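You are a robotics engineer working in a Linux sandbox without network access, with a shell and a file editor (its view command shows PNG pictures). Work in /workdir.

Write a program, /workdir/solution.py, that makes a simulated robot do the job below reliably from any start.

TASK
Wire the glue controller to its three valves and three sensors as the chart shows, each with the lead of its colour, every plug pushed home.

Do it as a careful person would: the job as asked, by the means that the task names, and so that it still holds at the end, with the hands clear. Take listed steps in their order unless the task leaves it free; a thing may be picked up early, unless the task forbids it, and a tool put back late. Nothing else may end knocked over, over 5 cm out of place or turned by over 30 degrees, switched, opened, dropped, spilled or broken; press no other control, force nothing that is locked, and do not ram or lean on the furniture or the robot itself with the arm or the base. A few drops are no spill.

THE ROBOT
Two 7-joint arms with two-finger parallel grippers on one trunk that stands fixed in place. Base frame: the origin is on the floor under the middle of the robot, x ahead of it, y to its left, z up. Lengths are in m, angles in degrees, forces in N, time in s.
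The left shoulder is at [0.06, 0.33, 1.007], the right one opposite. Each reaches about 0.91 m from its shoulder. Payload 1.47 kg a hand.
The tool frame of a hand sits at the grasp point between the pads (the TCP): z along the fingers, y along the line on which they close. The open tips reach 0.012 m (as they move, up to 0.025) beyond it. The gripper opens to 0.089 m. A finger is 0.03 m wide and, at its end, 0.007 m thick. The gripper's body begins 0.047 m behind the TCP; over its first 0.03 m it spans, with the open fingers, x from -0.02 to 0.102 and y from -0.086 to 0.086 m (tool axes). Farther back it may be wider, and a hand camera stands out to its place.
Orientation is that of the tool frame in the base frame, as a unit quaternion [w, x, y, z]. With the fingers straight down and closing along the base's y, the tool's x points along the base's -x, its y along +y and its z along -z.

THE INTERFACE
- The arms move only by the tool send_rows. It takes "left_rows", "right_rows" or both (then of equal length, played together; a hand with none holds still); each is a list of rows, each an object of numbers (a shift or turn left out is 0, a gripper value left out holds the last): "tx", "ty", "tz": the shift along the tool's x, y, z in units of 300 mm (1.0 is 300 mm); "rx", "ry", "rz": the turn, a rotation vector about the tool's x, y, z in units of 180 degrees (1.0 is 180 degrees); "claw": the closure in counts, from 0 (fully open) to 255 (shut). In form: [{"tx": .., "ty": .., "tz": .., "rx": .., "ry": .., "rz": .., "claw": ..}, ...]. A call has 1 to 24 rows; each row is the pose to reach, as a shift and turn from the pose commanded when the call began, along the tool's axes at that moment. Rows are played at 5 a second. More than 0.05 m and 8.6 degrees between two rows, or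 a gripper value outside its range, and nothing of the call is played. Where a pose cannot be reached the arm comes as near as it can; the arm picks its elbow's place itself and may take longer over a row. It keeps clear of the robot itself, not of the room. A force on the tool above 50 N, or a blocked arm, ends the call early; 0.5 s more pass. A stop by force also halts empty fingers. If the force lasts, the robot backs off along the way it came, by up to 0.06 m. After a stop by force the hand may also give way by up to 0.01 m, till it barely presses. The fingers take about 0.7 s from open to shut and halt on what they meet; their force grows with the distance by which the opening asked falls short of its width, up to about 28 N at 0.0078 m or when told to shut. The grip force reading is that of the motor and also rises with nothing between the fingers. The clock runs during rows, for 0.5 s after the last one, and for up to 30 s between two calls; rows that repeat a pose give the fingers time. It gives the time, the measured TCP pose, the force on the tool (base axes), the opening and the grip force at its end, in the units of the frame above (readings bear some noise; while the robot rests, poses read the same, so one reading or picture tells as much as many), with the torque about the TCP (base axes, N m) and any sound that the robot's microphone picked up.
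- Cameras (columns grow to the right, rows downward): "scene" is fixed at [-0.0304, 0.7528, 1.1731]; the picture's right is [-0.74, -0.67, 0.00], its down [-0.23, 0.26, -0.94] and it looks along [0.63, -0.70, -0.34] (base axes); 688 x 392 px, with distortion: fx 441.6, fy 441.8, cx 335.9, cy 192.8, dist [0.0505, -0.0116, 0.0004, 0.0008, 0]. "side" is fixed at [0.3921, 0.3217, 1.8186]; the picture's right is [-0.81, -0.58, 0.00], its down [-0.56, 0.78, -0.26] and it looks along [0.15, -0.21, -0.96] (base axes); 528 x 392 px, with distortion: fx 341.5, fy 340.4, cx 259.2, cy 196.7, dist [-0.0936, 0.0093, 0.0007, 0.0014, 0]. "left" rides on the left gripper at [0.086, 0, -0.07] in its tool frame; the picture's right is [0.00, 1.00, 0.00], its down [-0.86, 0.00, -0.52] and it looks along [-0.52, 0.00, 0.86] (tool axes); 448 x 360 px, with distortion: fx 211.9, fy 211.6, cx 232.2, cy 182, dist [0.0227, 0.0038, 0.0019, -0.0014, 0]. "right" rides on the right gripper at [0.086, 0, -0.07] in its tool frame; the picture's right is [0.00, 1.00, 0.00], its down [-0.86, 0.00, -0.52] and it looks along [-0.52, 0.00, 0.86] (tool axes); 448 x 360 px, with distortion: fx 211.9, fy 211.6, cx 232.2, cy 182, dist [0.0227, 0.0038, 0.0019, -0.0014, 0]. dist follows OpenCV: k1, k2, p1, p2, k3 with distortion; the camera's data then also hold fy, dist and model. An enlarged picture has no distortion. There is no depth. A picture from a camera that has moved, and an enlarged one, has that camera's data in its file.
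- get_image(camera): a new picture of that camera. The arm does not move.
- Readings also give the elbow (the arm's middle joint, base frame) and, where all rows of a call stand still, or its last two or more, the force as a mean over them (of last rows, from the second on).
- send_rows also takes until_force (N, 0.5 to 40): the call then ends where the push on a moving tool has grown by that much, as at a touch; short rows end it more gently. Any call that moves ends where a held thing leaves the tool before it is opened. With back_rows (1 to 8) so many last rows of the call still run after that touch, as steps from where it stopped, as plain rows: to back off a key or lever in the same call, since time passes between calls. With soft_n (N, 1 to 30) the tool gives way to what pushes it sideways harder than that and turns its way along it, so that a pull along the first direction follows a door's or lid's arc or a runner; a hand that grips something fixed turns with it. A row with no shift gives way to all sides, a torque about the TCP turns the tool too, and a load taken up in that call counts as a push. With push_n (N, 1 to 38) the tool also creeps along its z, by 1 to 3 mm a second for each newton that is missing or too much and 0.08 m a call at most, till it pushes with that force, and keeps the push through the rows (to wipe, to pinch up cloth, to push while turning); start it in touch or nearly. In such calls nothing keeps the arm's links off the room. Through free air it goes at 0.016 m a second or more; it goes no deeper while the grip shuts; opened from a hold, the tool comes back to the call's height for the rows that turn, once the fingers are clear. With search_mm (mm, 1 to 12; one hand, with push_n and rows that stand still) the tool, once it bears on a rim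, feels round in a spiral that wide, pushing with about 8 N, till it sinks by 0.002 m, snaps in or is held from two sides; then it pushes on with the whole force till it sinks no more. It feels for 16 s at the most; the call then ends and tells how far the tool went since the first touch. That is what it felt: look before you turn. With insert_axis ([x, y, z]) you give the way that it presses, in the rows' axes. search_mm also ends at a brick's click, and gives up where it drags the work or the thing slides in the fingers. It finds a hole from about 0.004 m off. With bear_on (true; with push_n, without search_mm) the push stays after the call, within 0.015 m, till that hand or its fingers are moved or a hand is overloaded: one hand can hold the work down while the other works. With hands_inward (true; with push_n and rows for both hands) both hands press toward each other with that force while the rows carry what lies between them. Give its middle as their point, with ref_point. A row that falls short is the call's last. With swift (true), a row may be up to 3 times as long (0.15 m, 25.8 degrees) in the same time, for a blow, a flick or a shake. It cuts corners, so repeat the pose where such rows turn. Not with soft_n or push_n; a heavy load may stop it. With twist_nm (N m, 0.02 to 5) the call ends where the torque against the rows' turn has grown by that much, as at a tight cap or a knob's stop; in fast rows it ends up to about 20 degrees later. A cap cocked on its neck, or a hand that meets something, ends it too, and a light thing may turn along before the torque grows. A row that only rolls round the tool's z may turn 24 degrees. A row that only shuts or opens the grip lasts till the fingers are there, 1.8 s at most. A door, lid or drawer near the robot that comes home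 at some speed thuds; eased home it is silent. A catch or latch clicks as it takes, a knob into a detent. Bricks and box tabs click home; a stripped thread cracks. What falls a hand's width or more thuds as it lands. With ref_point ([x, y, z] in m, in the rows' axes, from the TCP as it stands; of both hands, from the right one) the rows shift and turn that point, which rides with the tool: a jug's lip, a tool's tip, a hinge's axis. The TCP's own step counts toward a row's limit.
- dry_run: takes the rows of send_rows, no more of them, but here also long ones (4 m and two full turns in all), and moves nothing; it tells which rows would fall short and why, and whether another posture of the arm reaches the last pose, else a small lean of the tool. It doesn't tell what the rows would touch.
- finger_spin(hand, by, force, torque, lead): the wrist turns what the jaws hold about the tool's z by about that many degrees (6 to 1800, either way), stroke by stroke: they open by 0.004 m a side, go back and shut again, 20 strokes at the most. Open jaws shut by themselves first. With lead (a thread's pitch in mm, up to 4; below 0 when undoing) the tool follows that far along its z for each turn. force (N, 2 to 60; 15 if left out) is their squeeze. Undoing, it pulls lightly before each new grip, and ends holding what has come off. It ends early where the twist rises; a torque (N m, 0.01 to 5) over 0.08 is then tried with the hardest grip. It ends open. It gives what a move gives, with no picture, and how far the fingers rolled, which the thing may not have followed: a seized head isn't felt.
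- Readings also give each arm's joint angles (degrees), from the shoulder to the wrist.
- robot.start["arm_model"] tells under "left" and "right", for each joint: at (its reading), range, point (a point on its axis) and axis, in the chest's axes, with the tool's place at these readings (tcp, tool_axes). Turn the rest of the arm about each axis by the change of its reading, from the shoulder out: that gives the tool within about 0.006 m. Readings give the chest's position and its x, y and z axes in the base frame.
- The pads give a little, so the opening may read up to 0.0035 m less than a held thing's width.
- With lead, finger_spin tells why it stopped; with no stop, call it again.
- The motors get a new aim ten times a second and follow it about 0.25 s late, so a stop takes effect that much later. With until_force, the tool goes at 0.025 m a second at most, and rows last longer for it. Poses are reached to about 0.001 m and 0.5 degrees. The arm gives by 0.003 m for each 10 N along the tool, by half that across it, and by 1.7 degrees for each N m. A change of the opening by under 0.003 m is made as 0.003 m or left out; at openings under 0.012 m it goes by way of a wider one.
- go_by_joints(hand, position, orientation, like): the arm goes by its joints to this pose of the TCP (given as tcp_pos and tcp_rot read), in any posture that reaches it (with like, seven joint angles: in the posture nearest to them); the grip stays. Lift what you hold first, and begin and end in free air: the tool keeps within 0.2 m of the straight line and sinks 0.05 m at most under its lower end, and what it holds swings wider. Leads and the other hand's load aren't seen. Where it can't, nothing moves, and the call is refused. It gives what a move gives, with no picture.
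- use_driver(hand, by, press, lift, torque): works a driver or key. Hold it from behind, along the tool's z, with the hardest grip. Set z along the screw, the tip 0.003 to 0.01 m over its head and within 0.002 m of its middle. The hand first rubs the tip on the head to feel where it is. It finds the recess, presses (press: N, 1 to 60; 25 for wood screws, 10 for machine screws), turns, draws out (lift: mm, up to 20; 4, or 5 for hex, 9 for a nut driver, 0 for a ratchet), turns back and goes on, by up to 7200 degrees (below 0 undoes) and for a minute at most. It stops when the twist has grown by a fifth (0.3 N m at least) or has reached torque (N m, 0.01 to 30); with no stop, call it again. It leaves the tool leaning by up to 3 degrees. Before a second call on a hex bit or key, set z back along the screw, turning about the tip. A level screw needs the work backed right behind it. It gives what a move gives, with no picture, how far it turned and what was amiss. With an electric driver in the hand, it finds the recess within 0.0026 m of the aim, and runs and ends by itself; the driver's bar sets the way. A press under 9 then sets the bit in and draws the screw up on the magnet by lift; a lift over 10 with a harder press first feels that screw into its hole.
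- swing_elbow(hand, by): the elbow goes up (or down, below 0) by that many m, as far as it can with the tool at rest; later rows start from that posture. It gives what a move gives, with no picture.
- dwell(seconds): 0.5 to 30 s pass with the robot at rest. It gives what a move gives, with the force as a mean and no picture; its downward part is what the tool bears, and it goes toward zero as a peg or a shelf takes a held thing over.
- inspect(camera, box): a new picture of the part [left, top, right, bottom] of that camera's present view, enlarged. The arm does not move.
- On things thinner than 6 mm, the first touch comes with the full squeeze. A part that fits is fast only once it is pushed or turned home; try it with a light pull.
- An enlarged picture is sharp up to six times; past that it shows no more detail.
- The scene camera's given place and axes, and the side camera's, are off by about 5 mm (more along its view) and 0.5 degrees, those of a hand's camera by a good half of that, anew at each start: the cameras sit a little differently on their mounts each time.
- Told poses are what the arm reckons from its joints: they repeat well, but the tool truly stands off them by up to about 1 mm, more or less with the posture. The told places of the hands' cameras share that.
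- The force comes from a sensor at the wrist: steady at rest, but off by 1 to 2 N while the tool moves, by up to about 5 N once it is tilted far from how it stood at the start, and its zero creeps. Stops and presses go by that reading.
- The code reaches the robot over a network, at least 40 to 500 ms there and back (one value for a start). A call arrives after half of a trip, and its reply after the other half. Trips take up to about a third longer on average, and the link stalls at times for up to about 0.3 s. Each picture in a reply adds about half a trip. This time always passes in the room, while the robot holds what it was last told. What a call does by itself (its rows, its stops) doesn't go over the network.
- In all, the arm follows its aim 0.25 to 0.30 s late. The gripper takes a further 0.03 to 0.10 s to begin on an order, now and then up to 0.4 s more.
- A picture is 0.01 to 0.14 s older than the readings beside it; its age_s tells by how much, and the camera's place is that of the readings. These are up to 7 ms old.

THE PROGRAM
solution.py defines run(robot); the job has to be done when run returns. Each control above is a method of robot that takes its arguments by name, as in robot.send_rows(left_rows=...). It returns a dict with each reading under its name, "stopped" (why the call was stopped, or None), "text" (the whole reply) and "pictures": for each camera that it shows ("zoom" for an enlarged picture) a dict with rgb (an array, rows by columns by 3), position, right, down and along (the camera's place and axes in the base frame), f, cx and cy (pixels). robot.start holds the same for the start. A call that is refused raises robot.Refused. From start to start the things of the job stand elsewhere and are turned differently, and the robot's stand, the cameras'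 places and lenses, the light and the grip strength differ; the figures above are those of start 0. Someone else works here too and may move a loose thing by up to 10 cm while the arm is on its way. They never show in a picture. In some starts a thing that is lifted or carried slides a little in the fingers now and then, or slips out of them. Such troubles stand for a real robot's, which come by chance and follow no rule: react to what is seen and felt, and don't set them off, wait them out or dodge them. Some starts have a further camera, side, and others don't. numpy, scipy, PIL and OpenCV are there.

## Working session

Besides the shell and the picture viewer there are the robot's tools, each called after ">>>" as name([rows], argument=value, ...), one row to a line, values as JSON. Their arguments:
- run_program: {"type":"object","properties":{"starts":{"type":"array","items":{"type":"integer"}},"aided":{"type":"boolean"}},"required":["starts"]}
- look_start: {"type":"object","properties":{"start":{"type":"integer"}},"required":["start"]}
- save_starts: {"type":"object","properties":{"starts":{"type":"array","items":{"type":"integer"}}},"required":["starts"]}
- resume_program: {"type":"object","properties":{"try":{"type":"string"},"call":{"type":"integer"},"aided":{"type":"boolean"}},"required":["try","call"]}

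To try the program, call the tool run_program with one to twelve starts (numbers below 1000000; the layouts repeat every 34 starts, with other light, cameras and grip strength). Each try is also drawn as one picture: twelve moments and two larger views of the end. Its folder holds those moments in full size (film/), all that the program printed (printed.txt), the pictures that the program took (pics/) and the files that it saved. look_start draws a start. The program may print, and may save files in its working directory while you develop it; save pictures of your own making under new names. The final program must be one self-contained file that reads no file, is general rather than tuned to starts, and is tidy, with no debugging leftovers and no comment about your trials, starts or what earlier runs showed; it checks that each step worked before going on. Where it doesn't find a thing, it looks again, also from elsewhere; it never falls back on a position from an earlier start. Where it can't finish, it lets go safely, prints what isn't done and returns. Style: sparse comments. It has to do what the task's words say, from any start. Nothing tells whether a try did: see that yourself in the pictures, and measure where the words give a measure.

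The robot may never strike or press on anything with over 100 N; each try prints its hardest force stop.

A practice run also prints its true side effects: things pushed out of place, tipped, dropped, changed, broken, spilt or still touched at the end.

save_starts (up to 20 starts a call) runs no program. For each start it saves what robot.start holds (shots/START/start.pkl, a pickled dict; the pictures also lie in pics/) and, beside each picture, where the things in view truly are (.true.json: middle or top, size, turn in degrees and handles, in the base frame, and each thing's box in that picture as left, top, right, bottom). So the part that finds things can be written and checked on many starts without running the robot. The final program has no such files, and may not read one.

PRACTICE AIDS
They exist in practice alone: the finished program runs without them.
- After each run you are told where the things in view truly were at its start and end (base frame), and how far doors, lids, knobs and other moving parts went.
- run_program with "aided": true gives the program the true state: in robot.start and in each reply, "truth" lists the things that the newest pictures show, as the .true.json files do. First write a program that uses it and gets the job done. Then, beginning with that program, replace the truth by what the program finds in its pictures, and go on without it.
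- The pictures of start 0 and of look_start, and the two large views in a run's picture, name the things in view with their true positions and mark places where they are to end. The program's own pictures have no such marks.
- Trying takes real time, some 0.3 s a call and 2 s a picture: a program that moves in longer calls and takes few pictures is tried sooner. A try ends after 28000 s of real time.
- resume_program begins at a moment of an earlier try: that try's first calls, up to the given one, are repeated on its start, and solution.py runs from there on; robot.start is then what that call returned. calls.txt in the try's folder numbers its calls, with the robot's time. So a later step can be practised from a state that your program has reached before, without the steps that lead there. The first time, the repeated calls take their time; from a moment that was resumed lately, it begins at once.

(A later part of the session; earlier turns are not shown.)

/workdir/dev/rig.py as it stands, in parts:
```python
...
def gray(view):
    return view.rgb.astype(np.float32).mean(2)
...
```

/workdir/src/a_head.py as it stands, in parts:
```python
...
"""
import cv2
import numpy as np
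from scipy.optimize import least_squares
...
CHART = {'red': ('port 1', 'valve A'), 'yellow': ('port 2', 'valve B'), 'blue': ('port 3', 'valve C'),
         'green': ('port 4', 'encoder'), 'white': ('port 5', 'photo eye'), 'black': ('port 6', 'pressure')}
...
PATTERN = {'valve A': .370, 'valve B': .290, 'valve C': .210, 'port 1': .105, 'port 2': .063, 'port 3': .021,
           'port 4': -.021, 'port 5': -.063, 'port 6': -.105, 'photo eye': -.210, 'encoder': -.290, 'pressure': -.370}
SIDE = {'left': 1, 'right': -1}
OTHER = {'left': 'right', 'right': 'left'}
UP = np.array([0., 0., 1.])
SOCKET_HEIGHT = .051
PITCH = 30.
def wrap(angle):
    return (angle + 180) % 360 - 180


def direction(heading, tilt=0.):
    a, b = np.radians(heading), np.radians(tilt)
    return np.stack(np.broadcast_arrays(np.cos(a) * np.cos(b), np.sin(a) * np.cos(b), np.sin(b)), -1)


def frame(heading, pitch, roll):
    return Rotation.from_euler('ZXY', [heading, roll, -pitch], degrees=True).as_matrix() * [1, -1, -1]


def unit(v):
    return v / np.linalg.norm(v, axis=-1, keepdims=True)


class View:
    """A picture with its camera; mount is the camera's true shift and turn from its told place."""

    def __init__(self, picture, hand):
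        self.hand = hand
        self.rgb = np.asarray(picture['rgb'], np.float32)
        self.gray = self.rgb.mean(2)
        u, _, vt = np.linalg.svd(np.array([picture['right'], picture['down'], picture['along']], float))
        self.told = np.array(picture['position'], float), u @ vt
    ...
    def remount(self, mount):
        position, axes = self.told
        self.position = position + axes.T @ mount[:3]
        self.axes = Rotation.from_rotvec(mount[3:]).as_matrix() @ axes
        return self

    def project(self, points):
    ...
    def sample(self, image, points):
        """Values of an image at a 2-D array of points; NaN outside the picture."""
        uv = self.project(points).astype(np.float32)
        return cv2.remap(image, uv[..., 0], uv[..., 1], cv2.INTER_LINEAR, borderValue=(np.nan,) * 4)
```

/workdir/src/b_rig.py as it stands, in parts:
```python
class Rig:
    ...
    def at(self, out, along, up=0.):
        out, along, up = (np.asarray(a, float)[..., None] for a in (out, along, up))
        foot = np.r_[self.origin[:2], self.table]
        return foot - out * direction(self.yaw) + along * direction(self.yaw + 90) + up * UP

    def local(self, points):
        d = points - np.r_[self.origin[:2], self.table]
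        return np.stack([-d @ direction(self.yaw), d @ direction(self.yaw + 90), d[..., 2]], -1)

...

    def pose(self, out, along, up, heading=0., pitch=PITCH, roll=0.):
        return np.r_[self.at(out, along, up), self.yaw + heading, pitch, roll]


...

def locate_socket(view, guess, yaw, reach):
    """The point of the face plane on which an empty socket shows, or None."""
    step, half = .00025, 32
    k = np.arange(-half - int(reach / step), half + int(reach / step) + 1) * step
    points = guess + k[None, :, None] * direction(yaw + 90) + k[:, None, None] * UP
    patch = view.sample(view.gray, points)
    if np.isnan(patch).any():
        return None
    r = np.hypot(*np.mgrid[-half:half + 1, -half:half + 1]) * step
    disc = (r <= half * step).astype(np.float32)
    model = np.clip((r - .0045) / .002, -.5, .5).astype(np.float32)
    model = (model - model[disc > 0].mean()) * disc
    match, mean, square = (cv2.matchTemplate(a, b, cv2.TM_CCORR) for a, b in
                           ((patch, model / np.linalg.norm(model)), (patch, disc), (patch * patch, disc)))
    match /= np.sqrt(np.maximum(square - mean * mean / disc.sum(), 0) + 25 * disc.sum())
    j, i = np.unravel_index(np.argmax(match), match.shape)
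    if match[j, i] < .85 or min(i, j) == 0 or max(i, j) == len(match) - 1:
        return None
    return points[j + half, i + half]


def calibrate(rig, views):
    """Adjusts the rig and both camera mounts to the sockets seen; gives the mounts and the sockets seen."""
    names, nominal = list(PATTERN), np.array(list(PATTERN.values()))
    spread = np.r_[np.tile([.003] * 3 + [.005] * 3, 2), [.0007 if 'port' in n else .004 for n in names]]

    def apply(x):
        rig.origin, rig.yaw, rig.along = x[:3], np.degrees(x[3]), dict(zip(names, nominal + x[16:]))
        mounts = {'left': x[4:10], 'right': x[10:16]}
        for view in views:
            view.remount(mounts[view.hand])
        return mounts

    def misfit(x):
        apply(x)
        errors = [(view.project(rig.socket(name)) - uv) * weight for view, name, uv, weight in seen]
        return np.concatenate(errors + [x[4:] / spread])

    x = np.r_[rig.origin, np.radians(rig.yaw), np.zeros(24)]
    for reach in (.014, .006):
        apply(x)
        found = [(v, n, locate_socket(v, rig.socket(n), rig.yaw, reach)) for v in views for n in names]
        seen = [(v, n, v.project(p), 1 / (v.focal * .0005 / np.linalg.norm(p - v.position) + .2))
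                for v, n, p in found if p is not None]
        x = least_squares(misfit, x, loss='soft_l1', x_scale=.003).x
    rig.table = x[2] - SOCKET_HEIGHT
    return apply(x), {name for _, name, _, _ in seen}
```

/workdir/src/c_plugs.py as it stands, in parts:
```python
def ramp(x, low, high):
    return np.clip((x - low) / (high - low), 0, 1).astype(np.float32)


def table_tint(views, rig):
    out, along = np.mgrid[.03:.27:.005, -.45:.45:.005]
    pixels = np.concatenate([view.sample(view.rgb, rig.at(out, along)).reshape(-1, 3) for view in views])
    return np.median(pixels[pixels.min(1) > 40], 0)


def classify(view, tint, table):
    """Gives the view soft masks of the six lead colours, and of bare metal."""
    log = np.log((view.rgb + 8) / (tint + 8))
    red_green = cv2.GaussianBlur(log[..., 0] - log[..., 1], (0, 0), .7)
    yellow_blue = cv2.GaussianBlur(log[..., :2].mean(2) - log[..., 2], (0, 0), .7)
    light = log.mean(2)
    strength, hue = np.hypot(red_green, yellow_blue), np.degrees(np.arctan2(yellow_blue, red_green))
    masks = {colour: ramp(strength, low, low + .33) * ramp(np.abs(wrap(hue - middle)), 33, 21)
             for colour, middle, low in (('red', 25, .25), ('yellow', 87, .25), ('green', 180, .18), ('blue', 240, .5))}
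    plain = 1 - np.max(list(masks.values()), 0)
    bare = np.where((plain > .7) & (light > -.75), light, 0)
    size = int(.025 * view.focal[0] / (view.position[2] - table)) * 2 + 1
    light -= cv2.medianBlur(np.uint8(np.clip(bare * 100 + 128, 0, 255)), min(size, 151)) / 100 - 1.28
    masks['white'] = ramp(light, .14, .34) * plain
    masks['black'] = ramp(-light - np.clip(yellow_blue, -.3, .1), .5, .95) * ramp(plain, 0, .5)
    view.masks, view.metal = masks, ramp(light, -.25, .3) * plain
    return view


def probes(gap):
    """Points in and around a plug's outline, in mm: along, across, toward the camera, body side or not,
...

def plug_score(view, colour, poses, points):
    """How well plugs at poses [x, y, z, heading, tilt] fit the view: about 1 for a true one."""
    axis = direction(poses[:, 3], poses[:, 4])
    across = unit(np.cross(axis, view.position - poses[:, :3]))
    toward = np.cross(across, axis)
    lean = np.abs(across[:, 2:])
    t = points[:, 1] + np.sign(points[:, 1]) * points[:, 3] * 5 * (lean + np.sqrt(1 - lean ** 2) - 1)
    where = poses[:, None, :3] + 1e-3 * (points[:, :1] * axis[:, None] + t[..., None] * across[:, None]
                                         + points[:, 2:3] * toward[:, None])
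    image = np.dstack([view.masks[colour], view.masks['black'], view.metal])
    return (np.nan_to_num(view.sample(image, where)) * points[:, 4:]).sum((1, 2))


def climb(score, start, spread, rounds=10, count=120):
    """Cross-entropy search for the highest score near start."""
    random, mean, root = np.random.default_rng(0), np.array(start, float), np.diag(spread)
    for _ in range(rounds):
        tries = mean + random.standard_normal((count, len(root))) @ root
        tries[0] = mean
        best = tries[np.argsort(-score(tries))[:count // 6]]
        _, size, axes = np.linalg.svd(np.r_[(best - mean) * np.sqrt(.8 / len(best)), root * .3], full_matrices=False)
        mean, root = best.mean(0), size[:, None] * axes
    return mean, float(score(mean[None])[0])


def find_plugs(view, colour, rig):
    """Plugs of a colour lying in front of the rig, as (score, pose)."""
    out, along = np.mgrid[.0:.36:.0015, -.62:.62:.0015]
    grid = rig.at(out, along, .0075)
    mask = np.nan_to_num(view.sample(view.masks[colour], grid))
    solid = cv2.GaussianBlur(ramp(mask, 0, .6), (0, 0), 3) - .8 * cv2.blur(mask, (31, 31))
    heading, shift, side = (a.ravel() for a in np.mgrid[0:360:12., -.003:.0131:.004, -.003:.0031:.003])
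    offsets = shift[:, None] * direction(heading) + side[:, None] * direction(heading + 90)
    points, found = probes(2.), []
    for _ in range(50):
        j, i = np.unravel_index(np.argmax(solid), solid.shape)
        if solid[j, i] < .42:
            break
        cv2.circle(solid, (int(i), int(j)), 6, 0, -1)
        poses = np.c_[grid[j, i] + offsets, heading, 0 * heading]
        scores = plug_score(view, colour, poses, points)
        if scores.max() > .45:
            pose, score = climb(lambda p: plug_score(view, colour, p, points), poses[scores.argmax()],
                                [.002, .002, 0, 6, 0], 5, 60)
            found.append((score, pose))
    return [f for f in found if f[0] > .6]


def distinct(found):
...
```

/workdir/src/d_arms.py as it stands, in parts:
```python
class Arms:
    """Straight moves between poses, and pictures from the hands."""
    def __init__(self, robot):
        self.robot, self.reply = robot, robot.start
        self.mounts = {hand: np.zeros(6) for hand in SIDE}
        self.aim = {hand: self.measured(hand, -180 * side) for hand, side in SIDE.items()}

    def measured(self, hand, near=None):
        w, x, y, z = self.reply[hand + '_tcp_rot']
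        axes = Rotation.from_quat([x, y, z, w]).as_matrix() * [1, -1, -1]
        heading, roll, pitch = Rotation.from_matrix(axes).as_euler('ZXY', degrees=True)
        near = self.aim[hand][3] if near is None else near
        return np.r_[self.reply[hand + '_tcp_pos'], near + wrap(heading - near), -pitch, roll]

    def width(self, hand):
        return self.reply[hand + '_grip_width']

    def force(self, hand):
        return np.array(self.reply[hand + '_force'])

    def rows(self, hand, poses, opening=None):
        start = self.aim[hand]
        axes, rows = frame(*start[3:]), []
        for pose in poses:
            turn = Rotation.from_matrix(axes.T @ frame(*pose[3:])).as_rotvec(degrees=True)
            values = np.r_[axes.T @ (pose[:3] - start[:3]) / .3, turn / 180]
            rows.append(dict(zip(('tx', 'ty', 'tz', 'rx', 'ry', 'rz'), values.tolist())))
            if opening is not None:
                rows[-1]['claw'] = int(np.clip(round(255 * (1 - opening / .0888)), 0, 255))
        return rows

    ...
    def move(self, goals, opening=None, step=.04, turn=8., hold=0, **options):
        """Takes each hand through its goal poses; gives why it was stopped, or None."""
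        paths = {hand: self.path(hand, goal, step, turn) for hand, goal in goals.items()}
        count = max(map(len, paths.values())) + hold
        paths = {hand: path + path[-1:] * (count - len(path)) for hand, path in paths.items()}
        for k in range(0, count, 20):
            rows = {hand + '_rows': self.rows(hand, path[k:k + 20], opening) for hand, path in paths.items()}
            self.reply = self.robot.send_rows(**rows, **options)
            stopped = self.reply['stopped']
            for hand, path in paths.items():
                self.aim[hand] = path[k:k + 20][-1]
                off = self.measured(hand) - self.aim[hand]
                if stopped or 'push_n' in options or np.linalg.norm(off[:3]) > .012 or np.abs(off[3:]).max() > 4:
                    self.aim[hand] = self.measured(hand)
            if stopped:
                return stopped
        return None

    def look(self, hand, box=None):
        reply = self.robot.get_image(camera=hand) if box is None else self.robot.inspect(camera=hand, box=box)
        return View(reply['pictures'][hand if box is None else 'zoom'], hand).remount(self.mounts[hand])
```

View /tmp/m.png

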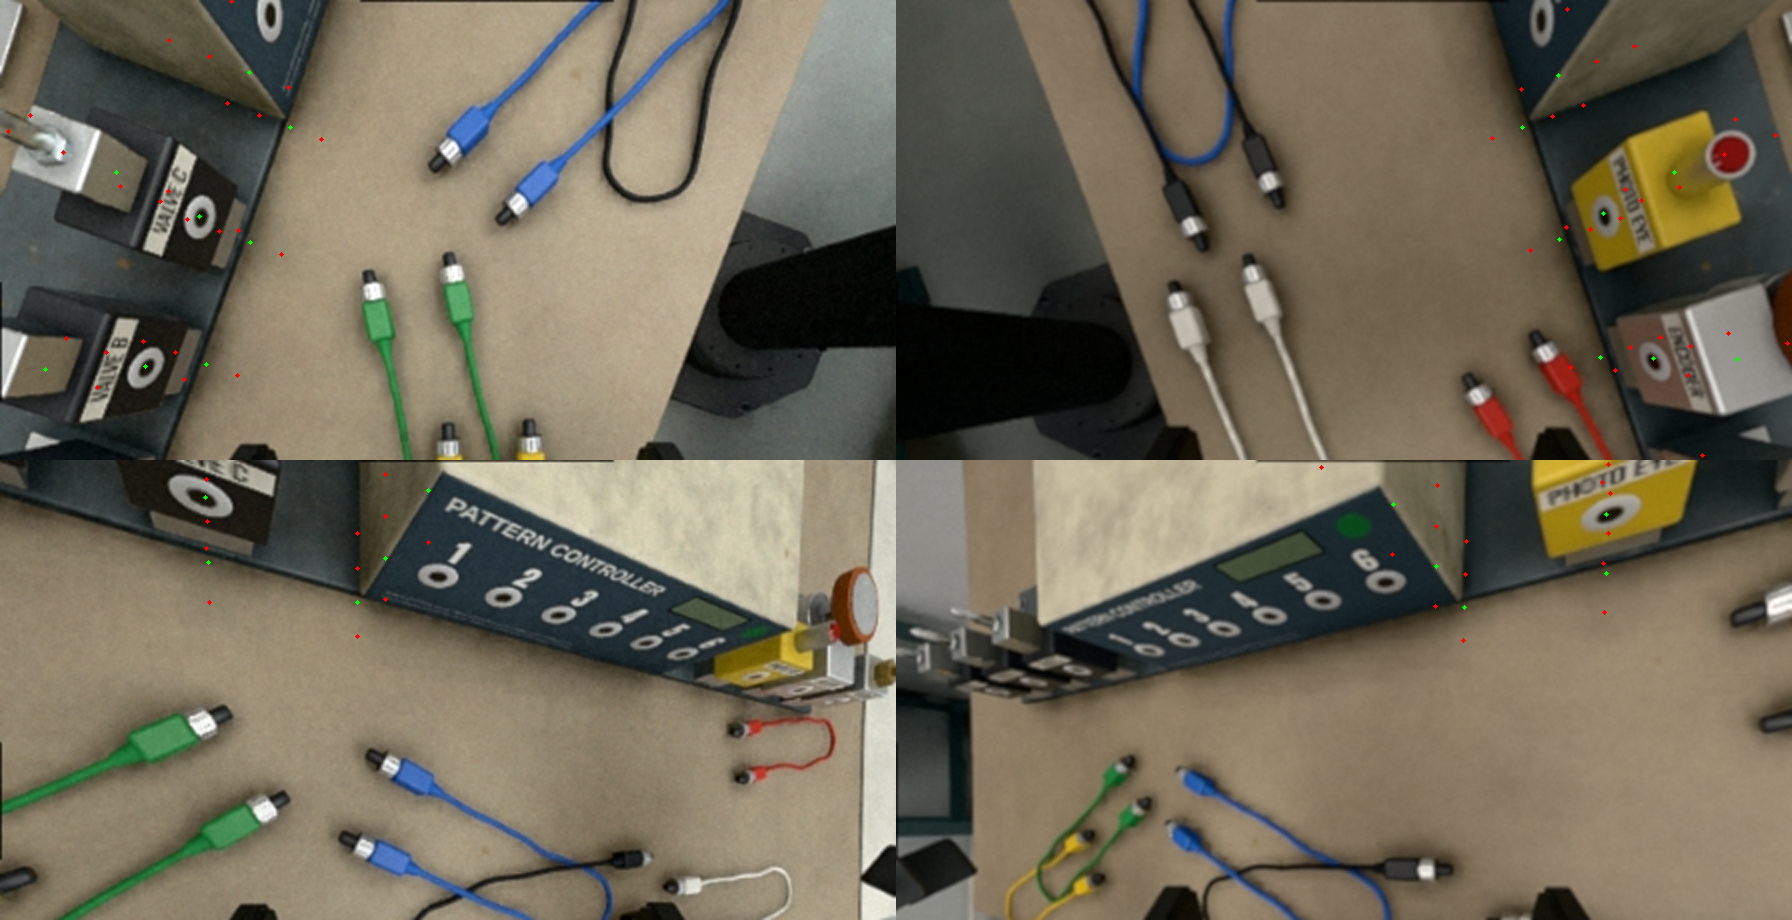

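```bash
cd /workdir; python3 - <<'E'
s=open('src/c_plugs.py').read()
a=s.index('def plug_score'); b=s.index('def climb')
s=s[:a]+'''def probe(view, image, poses, points):
    """The weighted sum of an image at the probe points of plugs at poses [x, y, z, heading, tilt]."""
    axis = direction(poses[:, 3], poses[:, 4])
    across = unit(np.cross(axis, view.position - poses[:, :3]))
    toward = np.cross(across, axis)
    lean = np.abs(across[:, 2:])
    t = points[:, 1] + np.sign(points[:, 1]) * points[:, 3] * 5 * (lean + np.sqrt(1 - lean ** 2) - 1)
    where = poses[:, None, :3] + 1e-3 * (points[:, :1] * axis[:, None] + t[..., None] * across[:, None]
                                         + points[:, 2:3] * toward[:, None])
    return (np.nan_to_num(view.sample(image, where)).reshape(*t.shape, -1) * points[:, 4:]).sum((1, 2))


def plug_score(view, colour, gap):
    """A function that rates plug poses by the view: about 1 for a true one."""
    image, points = np.dstack([view.masks[colour], view.masks['black'], view.metal]), probes(gap)
    return lambda poses: probe(view, image, poses, points)


def nose_score(view, pose, gap):
    """The same for the dark nose alone, by its contrast; pose tells from which side it is seen."""
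    ahead = (view.position - pose[:3]) @ direction(*pose[3:]) * 1e3
    edges = [(s, side * 3.9, 0, 0, side) for s in np.arange(19, 25.6, .5) for side in (1, -1)]
    for t in np.arange(-2, 2.1, .5):
        edges.append((27, t, np.sqrt(2.9 ** 2 - t * t) * np.sign(27 - ahead), 1, 0))
        edges.append((17, t, np.sqrt((3.9 if ahead > 17 else 7.2) ** 2 - t * t), -.5, 0))
    points = np.array([[s + sign * gap * np.sign(ds), t + sign * gap * dt, up, 0, sign * abs(ds + dt) / len(edges)]
                       for s, t, up, ds, dt in edges for sign in (1, -1)])
    image = np.minimum(view.gray, 1.2 * view.plain) / view.plain
    return lambda poses: probe(view, image, poses, points)


'''+s[b:]
s=s.replace("    view.masks, view.metal = masks, ramp(light, -.25, .3) * plain\n","    view.masks, view.metal, view.plain = masks, ramp(light, -.25, .3) * plain, float(tint.mean())\n")
s=s.replace("def find_plugs(view, colour, rig):","def find_plugs(view, colour, rig, lift=0.):").replace("grid = rig.at(out, along, .0075)","grid = rig.at(out, along, .0075 + lift)")
s=s.replace("points, found = probes(2.), []","score, found = plug_score(view, colour, 2.), []")
s=s.replace("scores = plug_score(view, colour, poses, points)","scores = score(poses)")
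s=s.replace('''            pose, score = climb(lambda p: plug_score(view, colour, p, points), poses[scores.argmax()],
                                [.002, .002, 0, 6, 0], 5, 60)
            found.append((score, pose))
''','''            found.append(climb(score, poses[scores.argmax()], [.002, .002, 0, 6, 0], 5, 60))
''')
s=s.replace("    return mean, float(score(mean[None])[0])","    return float(score(mean[None])[0]), mean")
s+='''class Clutter:
    """What lies on the table, seen from above: thin things (cables) and thick ones (plugs), by colour."""
    STEP, LOW = .001, np.array([-.02, -.65])

    def __init__(self, views, rig, box=((0, .36), (-.62, .62))):
        self.rig, self.low = rig, np.array(box)[:, 0]
        out, along = np.mgrid[box[0][0]:box[0][1]:self.STEP, box[1][0]:box[1][1]:self.STEP]
        grid = rig.at(out, along, .004)
        labels, steepest = np.zeros(out.shape, np.uint8), np.zeros(out.shape)
        for view in views:
            masks = np.array([np.full_like(view.gray, .5)] + [view.masks[colour] for colour in CHART])
            uv = view.project(grid).astype(np.float32)
            seen = cv2.remap(np.uint8(masks.argmax(0) + 1), uv[..., 0], uv[..., 1], cv2.INTER_NEAREST)
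            steep = unit(view.position - grid)[..., 2] * (seen > 0)
            labels = np.where(steep > steepest, seen, labels)
            steepest = np.maximum(steep, steepest)
        self.known = labels > 0
        self.masks = {colour: self.opened(labels == k + 2, 3) for k, colour in enumerate(CHART)}

    @staticmethod
    def opened(mask, size):
        return cv2.morphologyEx(np.uint8(mask), cv2.MORPH_OPEN, cv2.getStructuringElement(cv2.MORPH_ELLIPSE, (size, size)))

    def layers(self, without=None):
        masks = [mask for colour, mask in self.masks.items() if colour != without]
        return np.max(masks, 0), np.max([self.opened(mask, 9) for mask in masks], 0)

    def read(self, layer, points):
        k = np.round((self.rig.local(points)[..., :2] - self.low) / self.STEP).astype(int)
        inside = ((k >= 0) & (k < layer.shape)).all(-1)
        return np.where(inside, layer[k[..., 0] * inside, k[..., 1] * inside], 0)

    def area(self, layer, plug, along, across):
        """Square mm of the layer in a strip on each side of a plug; the limits are in mm from its middle."""
        s, t = np.mgrid[along[0]:along[1], across[0]:across[1]] * 1e-3
        points = [plug[:3] + s[..., None] * direction(plug[3]) + side * t[..., None] * direction(plug[3] + 90) for side in (1, -1)]
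        return float(self.read(layer, np.array(points)).sum())


'''
s=s.replace("    STEP, LOW = .001, np.array([-.02, -.65])\n","    STEP = .001\n")
open('src/c_plugs.py','w').write(s)

s=open('src/b_rig.py').read()
s=s.replace('''    def pose(self, out''','''    def solid(self, filled):
        """Points on the rig, the chart and the plugs that are in."""
        blocks = [(-.12, 0, -.137, .137, .11), (-.12, 0, -.41, .41, .01), (-.14, -.13, -.2, .2, .4)]
        for name, along in self.along.items():
            if 'port' not in name:
                blocks += [(-.04, 0, along - .023, along + .023, .082), (-.06, -.008, along - .028, along + .028, .125),
                           (-.025, -.015, along - .005, along + .005, .155)]
        points = [self.at(out, self.along[name], SOCKET_HEIGHT + up)
                  for name in filled for out in (.01, .02, .03, .04) for up in (-.007, .007)]
        for back, front, right, left, top in blocks:
            along = np.linspace(right, left, int((left - right) / .012) + 2)[:, None]
            points += list(self.at(front, along, np.linspace(0, top, int(top / .012) + 2)).reshape(-1, 3))
            points += list(self.at(np.linspace(back, front, 5), along, top).reshape(-1, 3))
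        return np.array(points)

    def pose(self, out''')
open('src/b_rig.py','w').write(s)

s=open('src/d_arms.py').read()
s='''def room(pose, opening, solid):
    """The distance from the hand at a pose to the nearest of some points."""
    half = opening / 2
    boxes = np.array([[-.015, .015, half + .007, -.005, .025], [-.015, .015, half + .015, -.02, .012],
                      [-.012, .012, half / 2 + .04, -.035, -.025], [-.012, .012, half / 2 + .056, -.065, -.04],
                      [-.03, .03, .05, -.15, -.047], [.06, .105, .018, -.1, -.066], [-.055, 0, .015, -.12, -.085],
                      [-.06, .06, .06, -.3, -.15]])
    x, y, z = ((solid - pose[:3]) @ frame(*pose[3:])).T[:, :, None]
    gaps = (np.maximum(boxes[:, 0] - x, x - boxes[:, 1]), np.abs(y) - boxes[:, 2], np.maximum(boxes[:, 3] - z, z - boxes[:, 4]))
    return float(np.sqrt(sum(np.maximum(gap, 0) ** 2 for gap in gaps).min()))


'''+s
s=s.replace('''        self.aim = {hand''','''        self.shoulders = {hand: np.array([.06, .33 * side, 0]) + robot.start['chest position'] for hand, side in SIDE.items()}
        self.aim = {hand''')
s=s.replace('''    def rows(self''','''    def spare_reach(self, hand, pose):
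        x, y, z = pose[:3] - .247 * frame(*pose[3:])[:, 2] - self.shoulders[hand]
        return .635 - np.hypot(np.hypot(x, y) - .076, z)

    def can_follow(self, goals):
        paths = {hand: self.path(hand, goal, .3, 60.) for hand, goal in goals.items()}
        count = max(map(len, paths.values()))
        rows = {hand + '_rows': self.rows(hand, path + path[-1:] * (count - len(path))) for hand, path in paths.items()}
        try:
            text = self.robot.dry_run(**rows)['text']
        except self.robot.Refused as error:
            dbg('refused', error)  #DBG
            return False
        if 'short' in text: dbg('dry', text)  #DBG
        return 'short' not in text

    def arrived(self, hand, goal):
        off = self.measured(hand) - goal
        return np.linalg.norm(off[:3]) < .005 and np.abs(off[3:]).max() < 2.5

    def rows(self''')
s=s.replace('''            stopped = self.reply['stopped']
''','''            stopped = self.reply['stopped']
            self.heard.append(str(self.reply.get('heard') or ''))
            dbg_move(self, paths, k)  #DBG
''').replace("        self.mounts = {hand","        self.heard = []\n        self.mounts = {hand")
s+='''    def look_at(self, hand, points, least=75):
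        """An enlarged picture of the part of the hand's view that holds some points."""
        uv = self.frames[hand].carried(self.stances[hand], self.measured(hand)).project(np.asarray(points))
        size = np.array(self.frames[hand].gray.shape[::-1])
        half = size / size[0] * min(size[0], max(least, *(np.ptp(uv, axis=0) * size[0] / size))) / 2
        middle = np.clip((uv.min(0) + uv.max(0)) / 2, half, size - half)
        return self.look(hand, np.r_[middle - half, middle + half].round().astype(int).tolist())


'''
s=s.replace("\n\n    def look_at","\n    def look_at").replace("remount(self.mounts[hand])\n\n\n    def look_at","remount(self.mounts[hand])\n\n    def look_at")
a=s.index("        uv = self.frames[hand]"); b=s.index("        half = size")
s=s[:a]+'''        pose, (camera, start) = self.measured(hand), self.cameras[hand]
        as_at_start = (np.asarray(points) - pose[:3]) @ frame(*pose[3:]) @ frame(*start[3:]).T + start[:3]
        uv = camera.remount(self.mounts[hand]).project(as_at_start)
        size = np.array(camera.gray.shape[::-1])
'''+s[b:]
s=s.replace('''
    def measured(self''','''        self.cameras = {hand: (View(robot.start['pictures'][hand], hand), self.aim[hand]) for hand in SIDE}

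    def measured(self''',1)
open('src/d_arms.py','w').write(s)
E
cat > src/e_job.py <<'E'
@dataclass(frozen=True)
class Grip:
    """A way to take a plug: shifted along it and raised (mm), rolled, with the jaws so far open (mm)."""
    cost: float = 0.
    shift: int = 0
    lift: float = 0.
    roll: float = 0.
    opening: int = 29
    rough: bool = False

    def pose(self, plug, back=0.):
        tilt = 0. if self.roll else np.clip(plug[4], -20, 20)
        offset = frame(plug[3], tilt, self.roll) @ [self.shift * 1e-3 - .013, 0, -.0232 - self.lift * 1e-3 - back]
        return np.r_[plug[:3] + offset, plug[3], PITCH + tilt, self.roll]


GRIPS = ([Grip(), Grip(.3, opening=22), Grip(.5, 3, opening=22), Grip(.5, -3, opening=22), Grip(1., lift=3.8, opening=24)]
         + [Grip(2.5, shift, lift, opening=22, rough=True) for shift, lift in ((10, 0), (10, 3.8), (20, 0), (20, 3.8), (-10, 0))]
         + [Grip(2.5, 0, lift, side * roll, 22, True) for roll, lift in ((15, 4.4), (26, 7.2)) for side in (1, -1)]
         + [Grip(3.5, shift, -.5, opening=16, rough=True) for shift in (-20, -30)])
STANDOFF = .055


@dataclass
class Step:
    cost: float
    hand: str
    colour: str
    plug: np.ndarray
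    socket: str
    grip: Grip


class Job:
    def __init__(self, robot):
        self.arms = Arms(robot)
        self.rig = None
        self.filled = set()
        self.tints = {}
        self.misses = []

    # ---- finding things

    def find_rig(self):
        arms = self.arms
        views = [camera for camera, _ in arms.cameras.values()]
        for x, y, z in ((.44, -.03, 1.), (.5, .08, 1.04), (.4, -.12, 1.08)):
            arms.move({hand: np.array([x, y + .25 * side, z, 0, 45, 0]) for hand, side in SIDE.items()})
            views += [arms.look(hand, box) for hand in SIDE for box in ([0, 0, 250, 200], [198, 0, 448, 200])]
            rig = find_rig(views)
            if rig is None:
                continue
            for out, along, heading, roll in ((.17, .16, 0, -30), (.17, .33, 0, 30), (.16, .27, -70, 0)):
                arms.move({hand: rig.pose(out, side * along, .17, side * heading, PITCH, side * roll) for hand, side in SIDE.items()})
                views += [arms.look(hand) for hand in SIDE]
            mounts, seen = calibrate(rig, views)
            if len(seen) >= 10:
                self.rig, arms.mounts, self.rig_views = rig, mounts, views
                self.solid = rig.solid(self.filled)
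                return True
        return False

    def feel_table(self):
        """Touches a bare spot with each hand, and sets the rig's height and the cameras by it."""
        arms, rig = self.arms, self.rig
        space = cv2.distanceTransform(np.uint8(self.clutter.known) * (1 - self.clutter.layers()[0]), cv2.DIST_L2, 3)
        heights = []
        for hand, side in SIDE.items():
            spots = rig.at(*np.mgrid[.1:.22:.005, .12 * side:.42 * side:.005 * side]).reshape(-1, 3)
            spot = max(spots, key=lambda p: min(self.clutter.read(space, p), 30) - 20 * abs(side * rig.local(p)[1] - .25))
            plug = np.r_[spot + .013 * direction(rig.yaw) + .0075 * UP, rig.yaw, 0]
            arms.move({hand: Grip().pose(plug, .012)}, opening=.02)
            if arms.move({hand: Grip().pose(plug, -.014)}, step=.002, until_force=4):
                heights.append(arms.measured(hand)[2] - Grip().pose(plug)[2] + rig.table + .0015)
            dbg('touch', hand, heights, rig.table, arms.force(hand))  #DBG
            arms.move({hand: Grip().pose(plug, .1)})
        if heights:
            arms.mounts, _ = calibrate(rig, self.rig_views, np.mean(heights))
            self.solid = rig.solid(self.filled)
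        dbg('rig', rig.origin, rig.yaw, arms.mounts['left'] * 1e3, arms.mounts['right'] * 1e3)  #DBG

    def survey(self, out=.245, along=.26):
        arms, rig = self.arms, self.rig
        arms.move({hand: rig.pose(out, side * along, .3, 0, 22) for hand, side in SIDE.items()}, opening=.0888)
        views = []
        for hand in SIDE:
            tiles = [arms.look(hand, box) for box in ([0, 0, 268, 215], [180, 0, 448, 215])]
            self.tints[hand] = table_tint(tiles, rig)
            views += [classify(tile, self.tints[hand], rig.table) for tile in tiles]
        self.clutter, self.plugs = Clutter(views, rig), {}
        for colour, sockets in CHART.items():
            loose, found = len(set(sockets) - self.filled), []
            for lift in (0, .025):
                if len(found) < loose:
                    found += [f for view in views for f in find_plugs(view, colour, rig, lift)]
                    found = [f for f in distinct(found) if not self.is_seated(f[1])]
            self.plugs[colour] = [pose for _, pose in found[:loose]]
        dbg_survey(self, views)  #DBG
        return views

    def is_seated(self, plug):
        out, along, _ = self.rig.local(plug[:3])
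        return out < .03 and abs(wrap(plug[3] - self.rig.yaw)) < 25 and any(abs(along - self.rig.along[s]) < .05 for s in self.filled)

    # ---- planning

    def choose_grip(self, hand, colour, plug, clutter, near):
        """The cheapest grip with room for the fingers and the hand; near tells that clutter was seen from right above."""
        others, bodies = clutter.layers(colour)
        thin, thick = clutter.layers() if near else (others, bodies)
        best = None
        for grip in GRIPS:
            pose = grip.pose(plug)
            if self.arms.spare_reach(hand, pose) < 0 or room(pose, grip.opening * 1e-3, self.solid) < .003:
                continue
            apex, outer = grip.shift - 13, grip.opening // 2 + 9
            inner = 10 if apex > -22 else 6
            cables = clutter.area(thin, plug, (apex - 4, apex + 7), (inner, outer))
            plugs = clutter.area(thick, plug, (apex - 9, apex + 20), (inner, outer))
            over = clutter.area(others, plug, (apex - 10, min(apex + 20, 4)), (0, 5))
            beside = clutter.area(thin, plug, (apex - 10, apex + 22), (inner, outer))
            cost = grip.cost + min(plugs / 8, 8) + min(over / 4, 8) + min(beside / 200, 1)
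            cost += min(cables / 6, 6) * (grip.lift < 3) + min(cables / 150, .5)
            cost += 3 * sum(g == grip and np.linalg.norm(p[:2] - plug[:2]) < .02 for g, p in self.misses)
            if best is None or cost < best[0]:
                best = cost, grip
        return best

    def socket_pose(self, socket, out, roll):
        """The hand's pose with the tip of a well held plug so far before a socket."""
        centre = self.rig.socket(socket) - (out + .027) * direction(self.rig.yaw)
        return Grip(roll=roll).pose(np.r_[centre, self.rig.yaw, 0])

    def socket_roll(self, hand, socket):
        """The least roll with which a hand reaches a socket, or None."""
        along = self.rig.along[socket] * SIDE[hand]
        for roll in (0, 10, 20) if 'port' in socket else (0,):
            if along > -.15 and self.arms.spare_reach(hand, self.socket_pose(socket, -.012, -SIDE[hand] * roll)) > 0:
                return -SIDE[hand] * roll
        return None

    def covered(self, colour, points):
        """How much the finished lead of a colour would lie in the way of plugs at these points."""
        a, b = (self.rig.along[socket] for socket in CHART[colour])
        apex = .045 + np.sqrt(.205 ** 2 - (a - b) ** 2 / 4)
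        outline = np.float32([[0, a], [.07, a], [apex, (a + b) / 2], [.07, b], [0, b]])
        return np.array([ramp(cv2.pointPolygonTest(outline, tuple(p.tolist()), True), -.05, -.015)
                         for p in self.rig.local(np.reshape(points, (-1, 3)))[:, :2]])

    def options(self):
        rig, steps = self.rig, []
        begun = {colour for colour, sockets in CHART.items() if len(self.filled & set(sockets)) == 1}
        for colour, plugs in self.plugs.items():
            strangers = [p[:3] for c, others in self.plugs.items() if c != colour for p in others]
            for plug, hand in product(plugs, SIDE):
                choice = self.choose_grip(hand, colour, plug, self.clutter, False)
                if choice is None:
                    continue
                for socket in set(CHART[colour]) - self.filled:
                    cost, grip = choice
                    cost += 8 * rig.local(plug[:3])[0] + .3 * (rig.along[socket] * SIDE[hand] < 0)
                    roll = self.socket_roll(hand, socket)
                    if roll is None or grip.rough:
                        cost += 1.5
                    elif colour in begun:
                        cost += abs(roll) / 40 + 2 * self.covered(colour, strangers).sum()
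                    if colour not in begun:
                        cost += 1.2 * len(begun)
                    for twin in (p for p in plugs if p is not plug):
                        cost += 8 * max(0, np.linalg.norm(twin[:3] - rig.socket(socket)) - .28)
                        on_left = (plug[:3] - twin[:3]) @ direction(plug[3] + 90) > 0
                        cost += .8 * (on_left != (rig.along[socket] == max(rig.along[s] for s in CHART[colour])))
                    cost += 1.5 * sum(m == (hand, socket) for m, _ in self.misses)
                    steps.append(Step(cost, hand, colour, plug, socket, grip))
        return sorted(steps, key=lambda step: step.cost)

    def resting_place(self, step):
        """Where to lay a plug down so that a hand can take it from there to its socket."""
        rig, arms = self.rig, self.arms
        takers = [hand for hand in SIDE if self.socket_roll(hand, step.socket) is not None]
        anchors = [rig.socket(s) for s in CHART[step.colour] if s in self.filled]
        space = cv2.distanceTransform(1 - self.clutter.layers(step.colour)[0], cv2.DIST_L2, 3)
        for twin in self.plugs[step.colour]:
            if np.linalg.norm(twin[:2] - step.plug[:2]) > .02:
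                anchors.append(twin[:3])
        places = []
        for out, along, turn in product(np.arange(.1, .25, .015), np.arange(-.4, .41, .02), (0, -35, 35, -70, 70)):
            plug = np.r_[rig.at(out, along, .0075), rig.yaw + turn, 0]
            free = self.clutter.read(space, plug[:3] + np.outer([-.03, -.015, 0, .02], direction(plug[3]))).min()
            cost = max(0, 32 - free) / 6 + 3 * abs(along - rig.along[step.socket]) + 1.5 * np.linalg.norm(plug[:2] - step.plug[:2])
            cost += abs(wrap(plug[3] - step.plug[3])) / 150 + abs(turn) / 150 + 8 * max(0, out - .19)
            tail = plug[:3] - .03 * direction(plug[3])
            cost += sum(25 * max(0, np.linalg.norm(tail - a) - .29) + 60 * max(0, .07 - np.linalg.norm(plug[:3] - a)) for a in anchors)
            places.append((cost, plug))
        chosen = []
        for cost, plug in sorted(places, key=lambda place: place[0]):
            pose = Grip().pose(plug)
            if arms.spare_reach(step.hand, pose) > 0 and any(arms.spare_reach(hand, pose) > .025 for hand in takers):
                cost += sum(.5 * self.covered(c, plug[:3])[0] for c in CHART if c != step.colour)
                chosen.append((cost, plug))
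                if len(chosen) > 150:
                    break
        return min(chosen, key=lambda place: place[0])[1] if chosen else None

    # ---- handling

    def aside(self, hand, poses):
        """Where the other hand waits while this one goes through some poses."""
        side = -SIDE[hand]
        farthest = max(side * self.rig.local(pose[:3] - k * frame(*pose[3:])[:, 2])[1] for pose in poses for k in (0, .25))
        return self.rig.pose(.2, side * np.clip(farthest + .3, .26, .55), .22, 0, PITCH, -side * 20)

    def above(self, plug, sideways=0.):
        """A pose from which the hand's camera looks down on a plug, clear of the fingers."""
        pose = np.r_[plug[:3] - .0575 * direction(plug[3]) + sideways * direction(plug[3] + 90), plug[3], PITCH, 0]
        pose[2] = self.rig.table + .105
        while room(pose, .03, self.solid) < .015:
            pose[2] += .01
        return pose

    def carry_path(self, start, goal):
        lifted = np.r_[start[:2], max(start[2], self.rig.table + .1), start[3:]]
        pulled = lifted - np.r_[max(0, .1 - self.rig.local(start[:3])[0]) * direction(self.rig.yaw), 0, 0, 0]
        over = np.r_[goal[:2], self.rig.table + .1, goal[3:]]
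        if room(lifted, .016, self.solid) < .005 or start[5]:
            return [(start + pulled) / 2, pulled, over]
        return [lifted, pulled, over]

    def reachable(self, step):
        """Asks the robot whether it can do a step; picks the way round to the plug's heading."""
        roll = self.socket_roll(step.hand, step.socket)
        heading = wrap(step.plug[3])
        for turn in [heading] + [heading - 360 * np.sign(heading)] * int(abs(heading) > 130):
            plug = np.r_[step.plug[:3], turn, step.plug[4]]
            poses = [self.above(plug), step.grip.pose(plug)]
            if roll is not None and not step.grip.rough:
                poses += [self.above(plug), self.socket_pose(step.socket, STANDOFF, roll), self.socket_pose(step.socket, -.01, roll)]
            if self.arms.can_follow({step.hand: poses, OTHER[step.hand]: self.aside(step.hand, poses)}):
                step.plug = plug
                return True
        return False

    def inspect_plug(self, step):
        """Measures the plug from two places above it; gives the clutter around it, or None if it is gone."""
        arms, rig, hand = self.arms, self.rig, self.hand
        views, plug = [], step.plug
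        outward = (arms.shoulders[hand] - plug[:3]) @ direction(plug[3] + 90)
        for sideways in (.06 * np.sign(outward), 0):
            pose = self.above(plug, sideways)
            arms.move({hand: pose, OTHER[hand]: self.aside(hand, [pose])}, opening=.029)
            view = classify(arms.look(hand, [107, 2, 357, 202]), self.tints[hand], rig.table)
            found = []
            for lift in (0, .02, .04):
                found = found or [p for _, p in distinct(find_plugs(view, step.colour, rig, lift))
                                  if np.linalg.norm(p[:2] - plug[:2]) < .03 and abs(wrap(p[3] - plug[3])) < 30]
            if not found:
                dbg('not found at hover', sideways)  #DBG
                return None
            seen = min(found, key=lambda p: np.linalg.norm(p[:2] - plug[:2]))
            plug = np.r_[seen[:3], plug[3] + wrap(seen[3] - plug[3]), 0]
            views.append((view, plug[:3]))
        plug[:3] = crossing([(view.position, point) for view, point in views])
        for gap, spread in ((2., [.001, .001, .002, 2, 8]), (.9, [.0005, .0005, .001, 1, 3])):
            scores = [plug_score(view, step.colour, gap) for view, _ in views]
            score, plug = climb(lambda poses: sum(s(poses) for s in scores) / 2, plug, spread)
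        dbg_plug(self, 'hover %.2f' % score, step.colour, plug)  #DBG
        if score < .5 or not -.008 < rig.local(plug[:3])[2] < .07:
            return None
        if rig.local(plug[:3])[2] < .0095 and abs(plug[4]) < 4:
            plug[2], plug[4] = rig.table + .0075, 0
        plug[2] = max(plug[2], rig.table + .0075)
        step.plug = plug
        out, along, _ = rig.local(plug[:3])
        return Clutter([views[1][0]], rig, ((out - .08, out + .08), (along - .08, along + .08)))

    def pick(self, step):
        arms, hand = self.arms, step.hand
        self.hand = hand
        clutter = self.inspect_plug(step)
        choice = clutter and self.choose_grip(hand, step.colour, step.plug, clutter, True)
        dbg('grip', choice)  #DBG
        if not choice or choice[0] > step.cost + 3:
            return False
        step.grip = grip = choice[1]
        pose, start = grip.pose(step.plug), grip.pose(step.plug, .06)
        while room(start, .03, self.solid) < .003 and start[2] < self.rig.table + .2:
            start[2] += .01
        stopped = arms.move({hand: [start, grip.pose(step.plug, .022)]}, opening=grip.opening * 1e-3, step=.025)
        stopped = stopped or arms.move({hand: pose}, step=.005, until_force=5)
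        short = arms.measured(hand)[2] - pose[2]
        if short < .003 and np.linalg.norm(arms.measured(hand)[:2] - pose[:2]) < .004:
            arms.move({hand: arms.aim[hand] + np.r_[0, 0, .001 * bool(stopped), 0, 0, 0]}, opening=0)
            low, high = (.0135, .0165) if not grip.rough else (.002, .021)
            dbg('closed', arms.width(hand), 'short', short, stopped)  #DBG
            if low < arms.width(hand) < high:
                self.held = frame(0, PITCH, 0).T @ np.array([[.013 - grip.shift * 1e-3, 0, -.0232 - grip.lift * 1e-3], [1, 0, 0]]).T
                return True
        dbg('pick failed', short, stopped)  #DBG
        self.let_go(hand, grip.opening * 1e-3, start)
        return False

    def let_go(self, hand, opening, leave):
        self.arms.move({hand: self.arms.aim[hand]}, opening=max(opening, self.arms.width(hand) + .004))
        self.arms.move({hand: leave}, step=.025)

    def holds(self, hand):
        return self.arms.width(hand) > .002

    def lay_down(self, step):
        arms, hand = self.arms, step.hand
        plug = self.resting_place(step)
        dbg('lay down', None if plug is None else (self.rig.local(plug[:3]), plug[3]))  #DBG
        pose = np.r_[arms.aim[hand][:2], self.rig.table + .0307, arms.aim[hand][3], PITCH, 0]
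        if plug is not None:
            pose = Grip(shift=step.grip.shift).pose(plug)
        path = self.carry_path(arms.aim[hand], pose) + [pose + np.r_[0, 0, .025, 0, 0, 0]]
        arms.move({hand: path, OTHER[hand]: self.aside(hand, path)}, step=.03)
        if self.holds(hand):
            arms.move({hand: pose}, step=.005, until_force=4)
        self.let_go(hand, .027, np.r_[arms.aim[hand][:2], self.rig.table + .11, arms.aim[hand][3:]])

    def held_plug(self, hand):
        pose = self.arms.measured(hand)
        centre, axis = (frame(*pose[3:]) @ self.held).T
        return np.r_[pose[:3] + centre, np.degrees([np.arctan2(axis[1], axis[0]), np.arcsin(axis[2])])]

    def watching(self, hand, socket):
        side = -SIDE[hand]
        return self.rig.pose(.16, self.rig.along[socket] + side * .29, .15, 0, PITCH, -side * 30)

    def sight(self, step):
        """Measures the held plug and its socket with both cameras; gives the socket's place, or None."""
        arms, rig, hand = self.arms, self.rig, step.hand
        plug, socket = self.held_plug(hand), rig.socket(step.socket)
        corners = np.array(list(product((-1, 1), repeat=3)))
        points = np.r_[socket + .016 * corners * [.3, 1, 1], plug[:3] + .02 * direction(*plug[3:]) + .016 * corners]
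        views = [classify(arms.look_at(h, points), self.tints[h], rig.table) for h in (hand, OTHER[hand])]
        own, side = views
        seen = [locate_socket(view, socket, rig.yaw, .007, .75) for view in views]
        if seen[0] is not None:
            ray = seen[0] - own.position
            socket = own.position + ray * (socket[2] - own.position[2]) / ray[2]
        if seen[1] is not None:
            ray, off = unit(seen[1] - side.position), socket - side.position
            side.position = side.position + off - ray * (off @ ray)
        expected = plug
        for gap, spread, count in ((1.8, [.004, .0007, .003, .5, 6], 400), (.8, [.001, .0004, .001, .5, 3], 150), (.3, [.0003, .0002, .0003, .4, 1.5], 150)):
            scores = [nose_score(view, plug, gap) for view in views]
            score, plug = climb(lambda p: sum(s(p) for s in scores) - .003 * (p[:, 3] - expected[3]) ** 2, plug, spread, 12, count)
        fits = [float(s(plug[None])[0]) for s in scores]
        dbg_sight(self, step, views, plug, expected, socket, seen, fits)  #DBG
        if min(fits) < .12:
            return None
        pose = arms.measured(hand)
        self.held = frame(*pose[3:]).T @ np.array([plug[:3] - pose[:3], direction(*plug[3:])]).T
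        return socket

    def aligned(self, socket, out, roll):
        """The hand's pose that puts the held plug on a socket's axis, its tip so far before it."""
        centre, axis = self.held.T
        pitch = np.degrees(np.arctan2(axis[2], axis[0]))
        axes = frame(self.rig.yaw, pitch, roll)
        return np.r_[socket - (out + .027) * direction(self.rig.yaw) - axes @ centre, self.rig.yaw, pitch, roll]

    def plug_in(self, step):
        arms, hand = self.arms, step.hand
        roll = self.socket_roll(hand, step.socket)
        standoff = self.socket_pose(step.socket, STANDOFF, roll)
        path = self.carry_path(arms.aim[hand], standoff) + [standoff]
        arms.move({hand: path, OTHER[hand]: self.watching(hand, step.socket)}, step=.03)
        for _ in range(3):
            if not self.holds(hand) or not arms.arrived(hand, standoff):
                return False
            socket = self.sight(step)
            if socket is None:
                return False
            near, home = self.aligned(socket, .004, roll), self.aligned(socket, -.01, roll)
            if abs(near[4] - PITCH) > 10 or room(home, .016, self.rig.solid(())) < .001:
                dbg('held askew', near, room(home, .016, self.rig.solid(())))  #DBG
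                return False
            near, home = dbg_offset(self, near, home)  #DBG
            arms.move({hand: near}, step=.015)
            arms.heard.clear()
            beyond = home + np.r_[.012 * direction(self.rig.yaw), 0, 0, 0]
            arms.move({hand: beyond}, step=.002, until_force=23)
            short = (home - arms.measured(hand))[:3] @ direction(self.rig.yaw)
            dbg_push(self, step, home, short)  #DBG
            if 'snap' in ' '.join(arms.heard):
                self.filled.add(step.socket)
                self.solid = self.rig.solid(self.filled)
                leave = arms.aim[hand] + np.r_[.05 * UP - .025 * direction(self.rig.yaw), 0, 0, 0]
                self.let_go(hand, .025, leave)
                return True
            arms.move({hand: [near, standoff]}, step=.01)
        return False

    def do(self, step):
        dbg('STEP', step.colour, step.hand, step.socket, 'cost %.1f' % step.cost, self.rig.local(step.plug[:3]), step.plug[3], step.grip)  #DBG
        plug = step.plug
        if not self.pick(step):
            self.misses.append((step.grip, plug))
            return
        if not step.grip.rough and self.socket_roll(step.hand, step.socket) is not None:
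            if self.plug_in(step):
                return
            self.misses.append(((step.hand, step.socket), plug))
        if self.holds(step.hand):
            self.lay_down(step)

    def run(self):
        if not self.find_rig():
            return
        self.survey()
        self.feel_table()
        for _ in range(30):
            if len(self.filled) == len(PATTERN):
                break
            self.survey()
            step = next((step for step in self.options()[:12] if self.reachable(step)), None)
            if step is None:
                dbg('no step')  #DBG
                break
            self.do(step)
        self.survey()


def run(robot):
    job = Job(robot)
    job.run()
    missing = [socket for socket in PATTERN if socket not in job.filled]
    print('Not plugged: ' + ', '.join(missing) if missing else 'All twelve plugs are home.')
E
python3 - <<'E'
s=open('/workdir/src/a_head.py').read()
s=s.replace("import cv2\n","from dataclasses import dataclass\nfrom itertools import product\n\nimport cv2\n").replace("SOCKET_HEIGHT = .051","SOCKET_HEIGHT = .052")
s=s.replace('''class View:''','''def crossing(lines):
    """The point nearest to some lines, each given by two of its points."""
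    across = [np.eye(3) - np.outer(unit(b - a), unit(b - a)) for a, b in lines]
    return np.linalg.lstsq(sum(across), sum(m @ a for m, (a, _) in zip(across, lines)), rcond=None)[0]


class View:''')
open('/workdir/src/a_head.py','w').write(s)
s=open('/workdir/src/b_rig.py').read()
s=s.replace("def locate_socket(view, guess, yaw, reach):","def locate_socket(view, guess, yaw, reach, least=.85):").replace("if match[j, i] < .85 or","if match[j, i] < least or")
s=s.replace("def calibrate(rig, views):","def calibrate(rig, views, table=None):")
s=s.replace("        return np.concatenate(errors + [x[4:] / spread])","        height = [] if table is None else [(x[2] - table - SOCKET_HEIGHT) / .0001]\n        return np.concatenate(errors + [x[4:] / spread, height])")
open('/workdir/src/b_rig.py','w').write(s)
E
cat > dev/dbg.py <<'E'


import pickle, os
np.set_printoptions(suppress=True, precision=4, linewidth=200)
LOG = open('log.txt', 'w')
STATE = {'n': 0, 'truth': [], 'clock': 0, 'calls': 0}
def dbg(*a):
    print('[%d %.0f]' % (STATE['calls'], STATE['clock']), *[('%.4f' % x if isinstance(x, float) else x) for x in a], file=LOG, flush=True)
def dbg_move(arms, paths, k):
    r = arms.reply
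    for h, path in paths.items():
        q = path[k:k + 20][-1]; e = (arms.measured(h) - q) * [1e3, 1e3, 1e3, 1, 1, 1]
        dbg('   mv', h[0], q.round(3).tolist(), 'err', e.round(1).tolist() if np.abs(e).max() > 1.6 else '', 'F', r[h + '_force'], 'w', r[h + '_grip_width'], np.round(r[h + '_joint angles']).astype(int).tolist(), (r['stopped'] or '')[:90], r.get('heard') or '')
def true_near(colour, p):
    T = [t for t in STATE['truth'] if t['name'] == colour + ' plug']
    if not T: return 'no truth'
    t = min(T, key=lambda t: np.linalg.norm(np.array(t['centre']) - p[:3]))
    return 'true-est %s tilt %d' % (((np.array(t['centre']) - p[:3]) * 1e3).round(1).tolist(), t['tilt'] - 90)
def dbg_plug(job, tag, colour, p):
    dbg(tag, job.rig.local(p[:3]), p[3:].round(1), true_near(colour, p))
def keep(name, job, views, **more):
    STATE['n'] += 1
    pickle.dump(dict(pics=[(v.raw, v.hand) for v in views], rig=(job.rig.origin, job.rig.yaw, job.rig.along, job.arms.mounts), tints=job.tints, filled=set(job.filled), truth=STATE['truth'], **more), open('%03d_%s.pkl' % (STATE['calls'], name), 'wb'))
def dbg_survey(job, views):
    keep('map', job, views, plugs=job.plugs)
    dbg('MAP', ' '.join('%s:%s' % (c[:3], ','.join('(%.0f %.0f %.0f)' % (*job.rig.local(p[:3])[:2] * 1e3, wrap(p[3])) for p in P)) for c, P in job.plugs.items() if P or set(CHART[c]) - job.filled))
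def dbg_sight(job, step, views, plug, expected, socket, seen, fits):
    keep('sight', job, views, plug=plug, expected=expected, socket=step.socket, colour=step.colour)
    dbg('sight est-exp', ((plug - expected) * [1e3, 1e3, 1e3, 1, 1]).round(1), 'tilt %.1f' % plug[4], 'socket', ((socket - job.rig.socket(step.socket)) * 1e3).round(1), [s is not None for s in seen], np.round(fits, 2), true_near(step.colour, plug))
def dbg_offset(job, near, home):
    return near, home
def dbg_push(job, step, home, short):
    dbg('PUSH', step.socket, 'short %.1f' % (short * 1e3), ((job.arms.measured(step.hand) - home) * [1e3, 1e3, 1e3, 1, 1, 1]).round(1), job.arms.heard)
_view_init = View.__init__
def _init(self, picture, hand):
    _view_init(self, picture, hand); self.raw = picture
View.__init__ = _init
class Spy:
    def __init__(s, robot): s._r = robot
    def __getattr__(s, name):
        a = getattr(s._r, name)
        if name in ('start', 'Refused'): return a
        def f(**k):
            r = a(**k); STATE['calls'] += 1
            if r.get('truth'): STATE['truth'] = r['truth']
            if 'clock' in r: STATE['clock'] = r['clock']
            return r
        return f
_run = run
def run(robot):
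    try: _run(Spy(robot))
    except Exception:
        import traceback; dbg(traceback.format_exc()); print(traceback.format_exc()[-600:])
E
cat > dev/build.sh <<'E'
#!/bin/bash
cd /workdir
if [ "$1" = final ]; then cat src/[a-z]_*.py | grep -v '#DBG' > solution.py
else cat src/[a-z]_*.py dev/dbg.py $1 > solution.py; fi
python3 -m py_compile solution.py
E
chmod +x dev/build.sh; dev/build.sh; sed -n 1,200p src/d_arms.py | grep -n "look" 
```

```text
96:    def look(self, hand, box=None):
100:    def look_at(self, hand, points, least=75):
108:        return self.look(hand, np.r_[middle - half, middle + half].round().astype(int).tolist())
```

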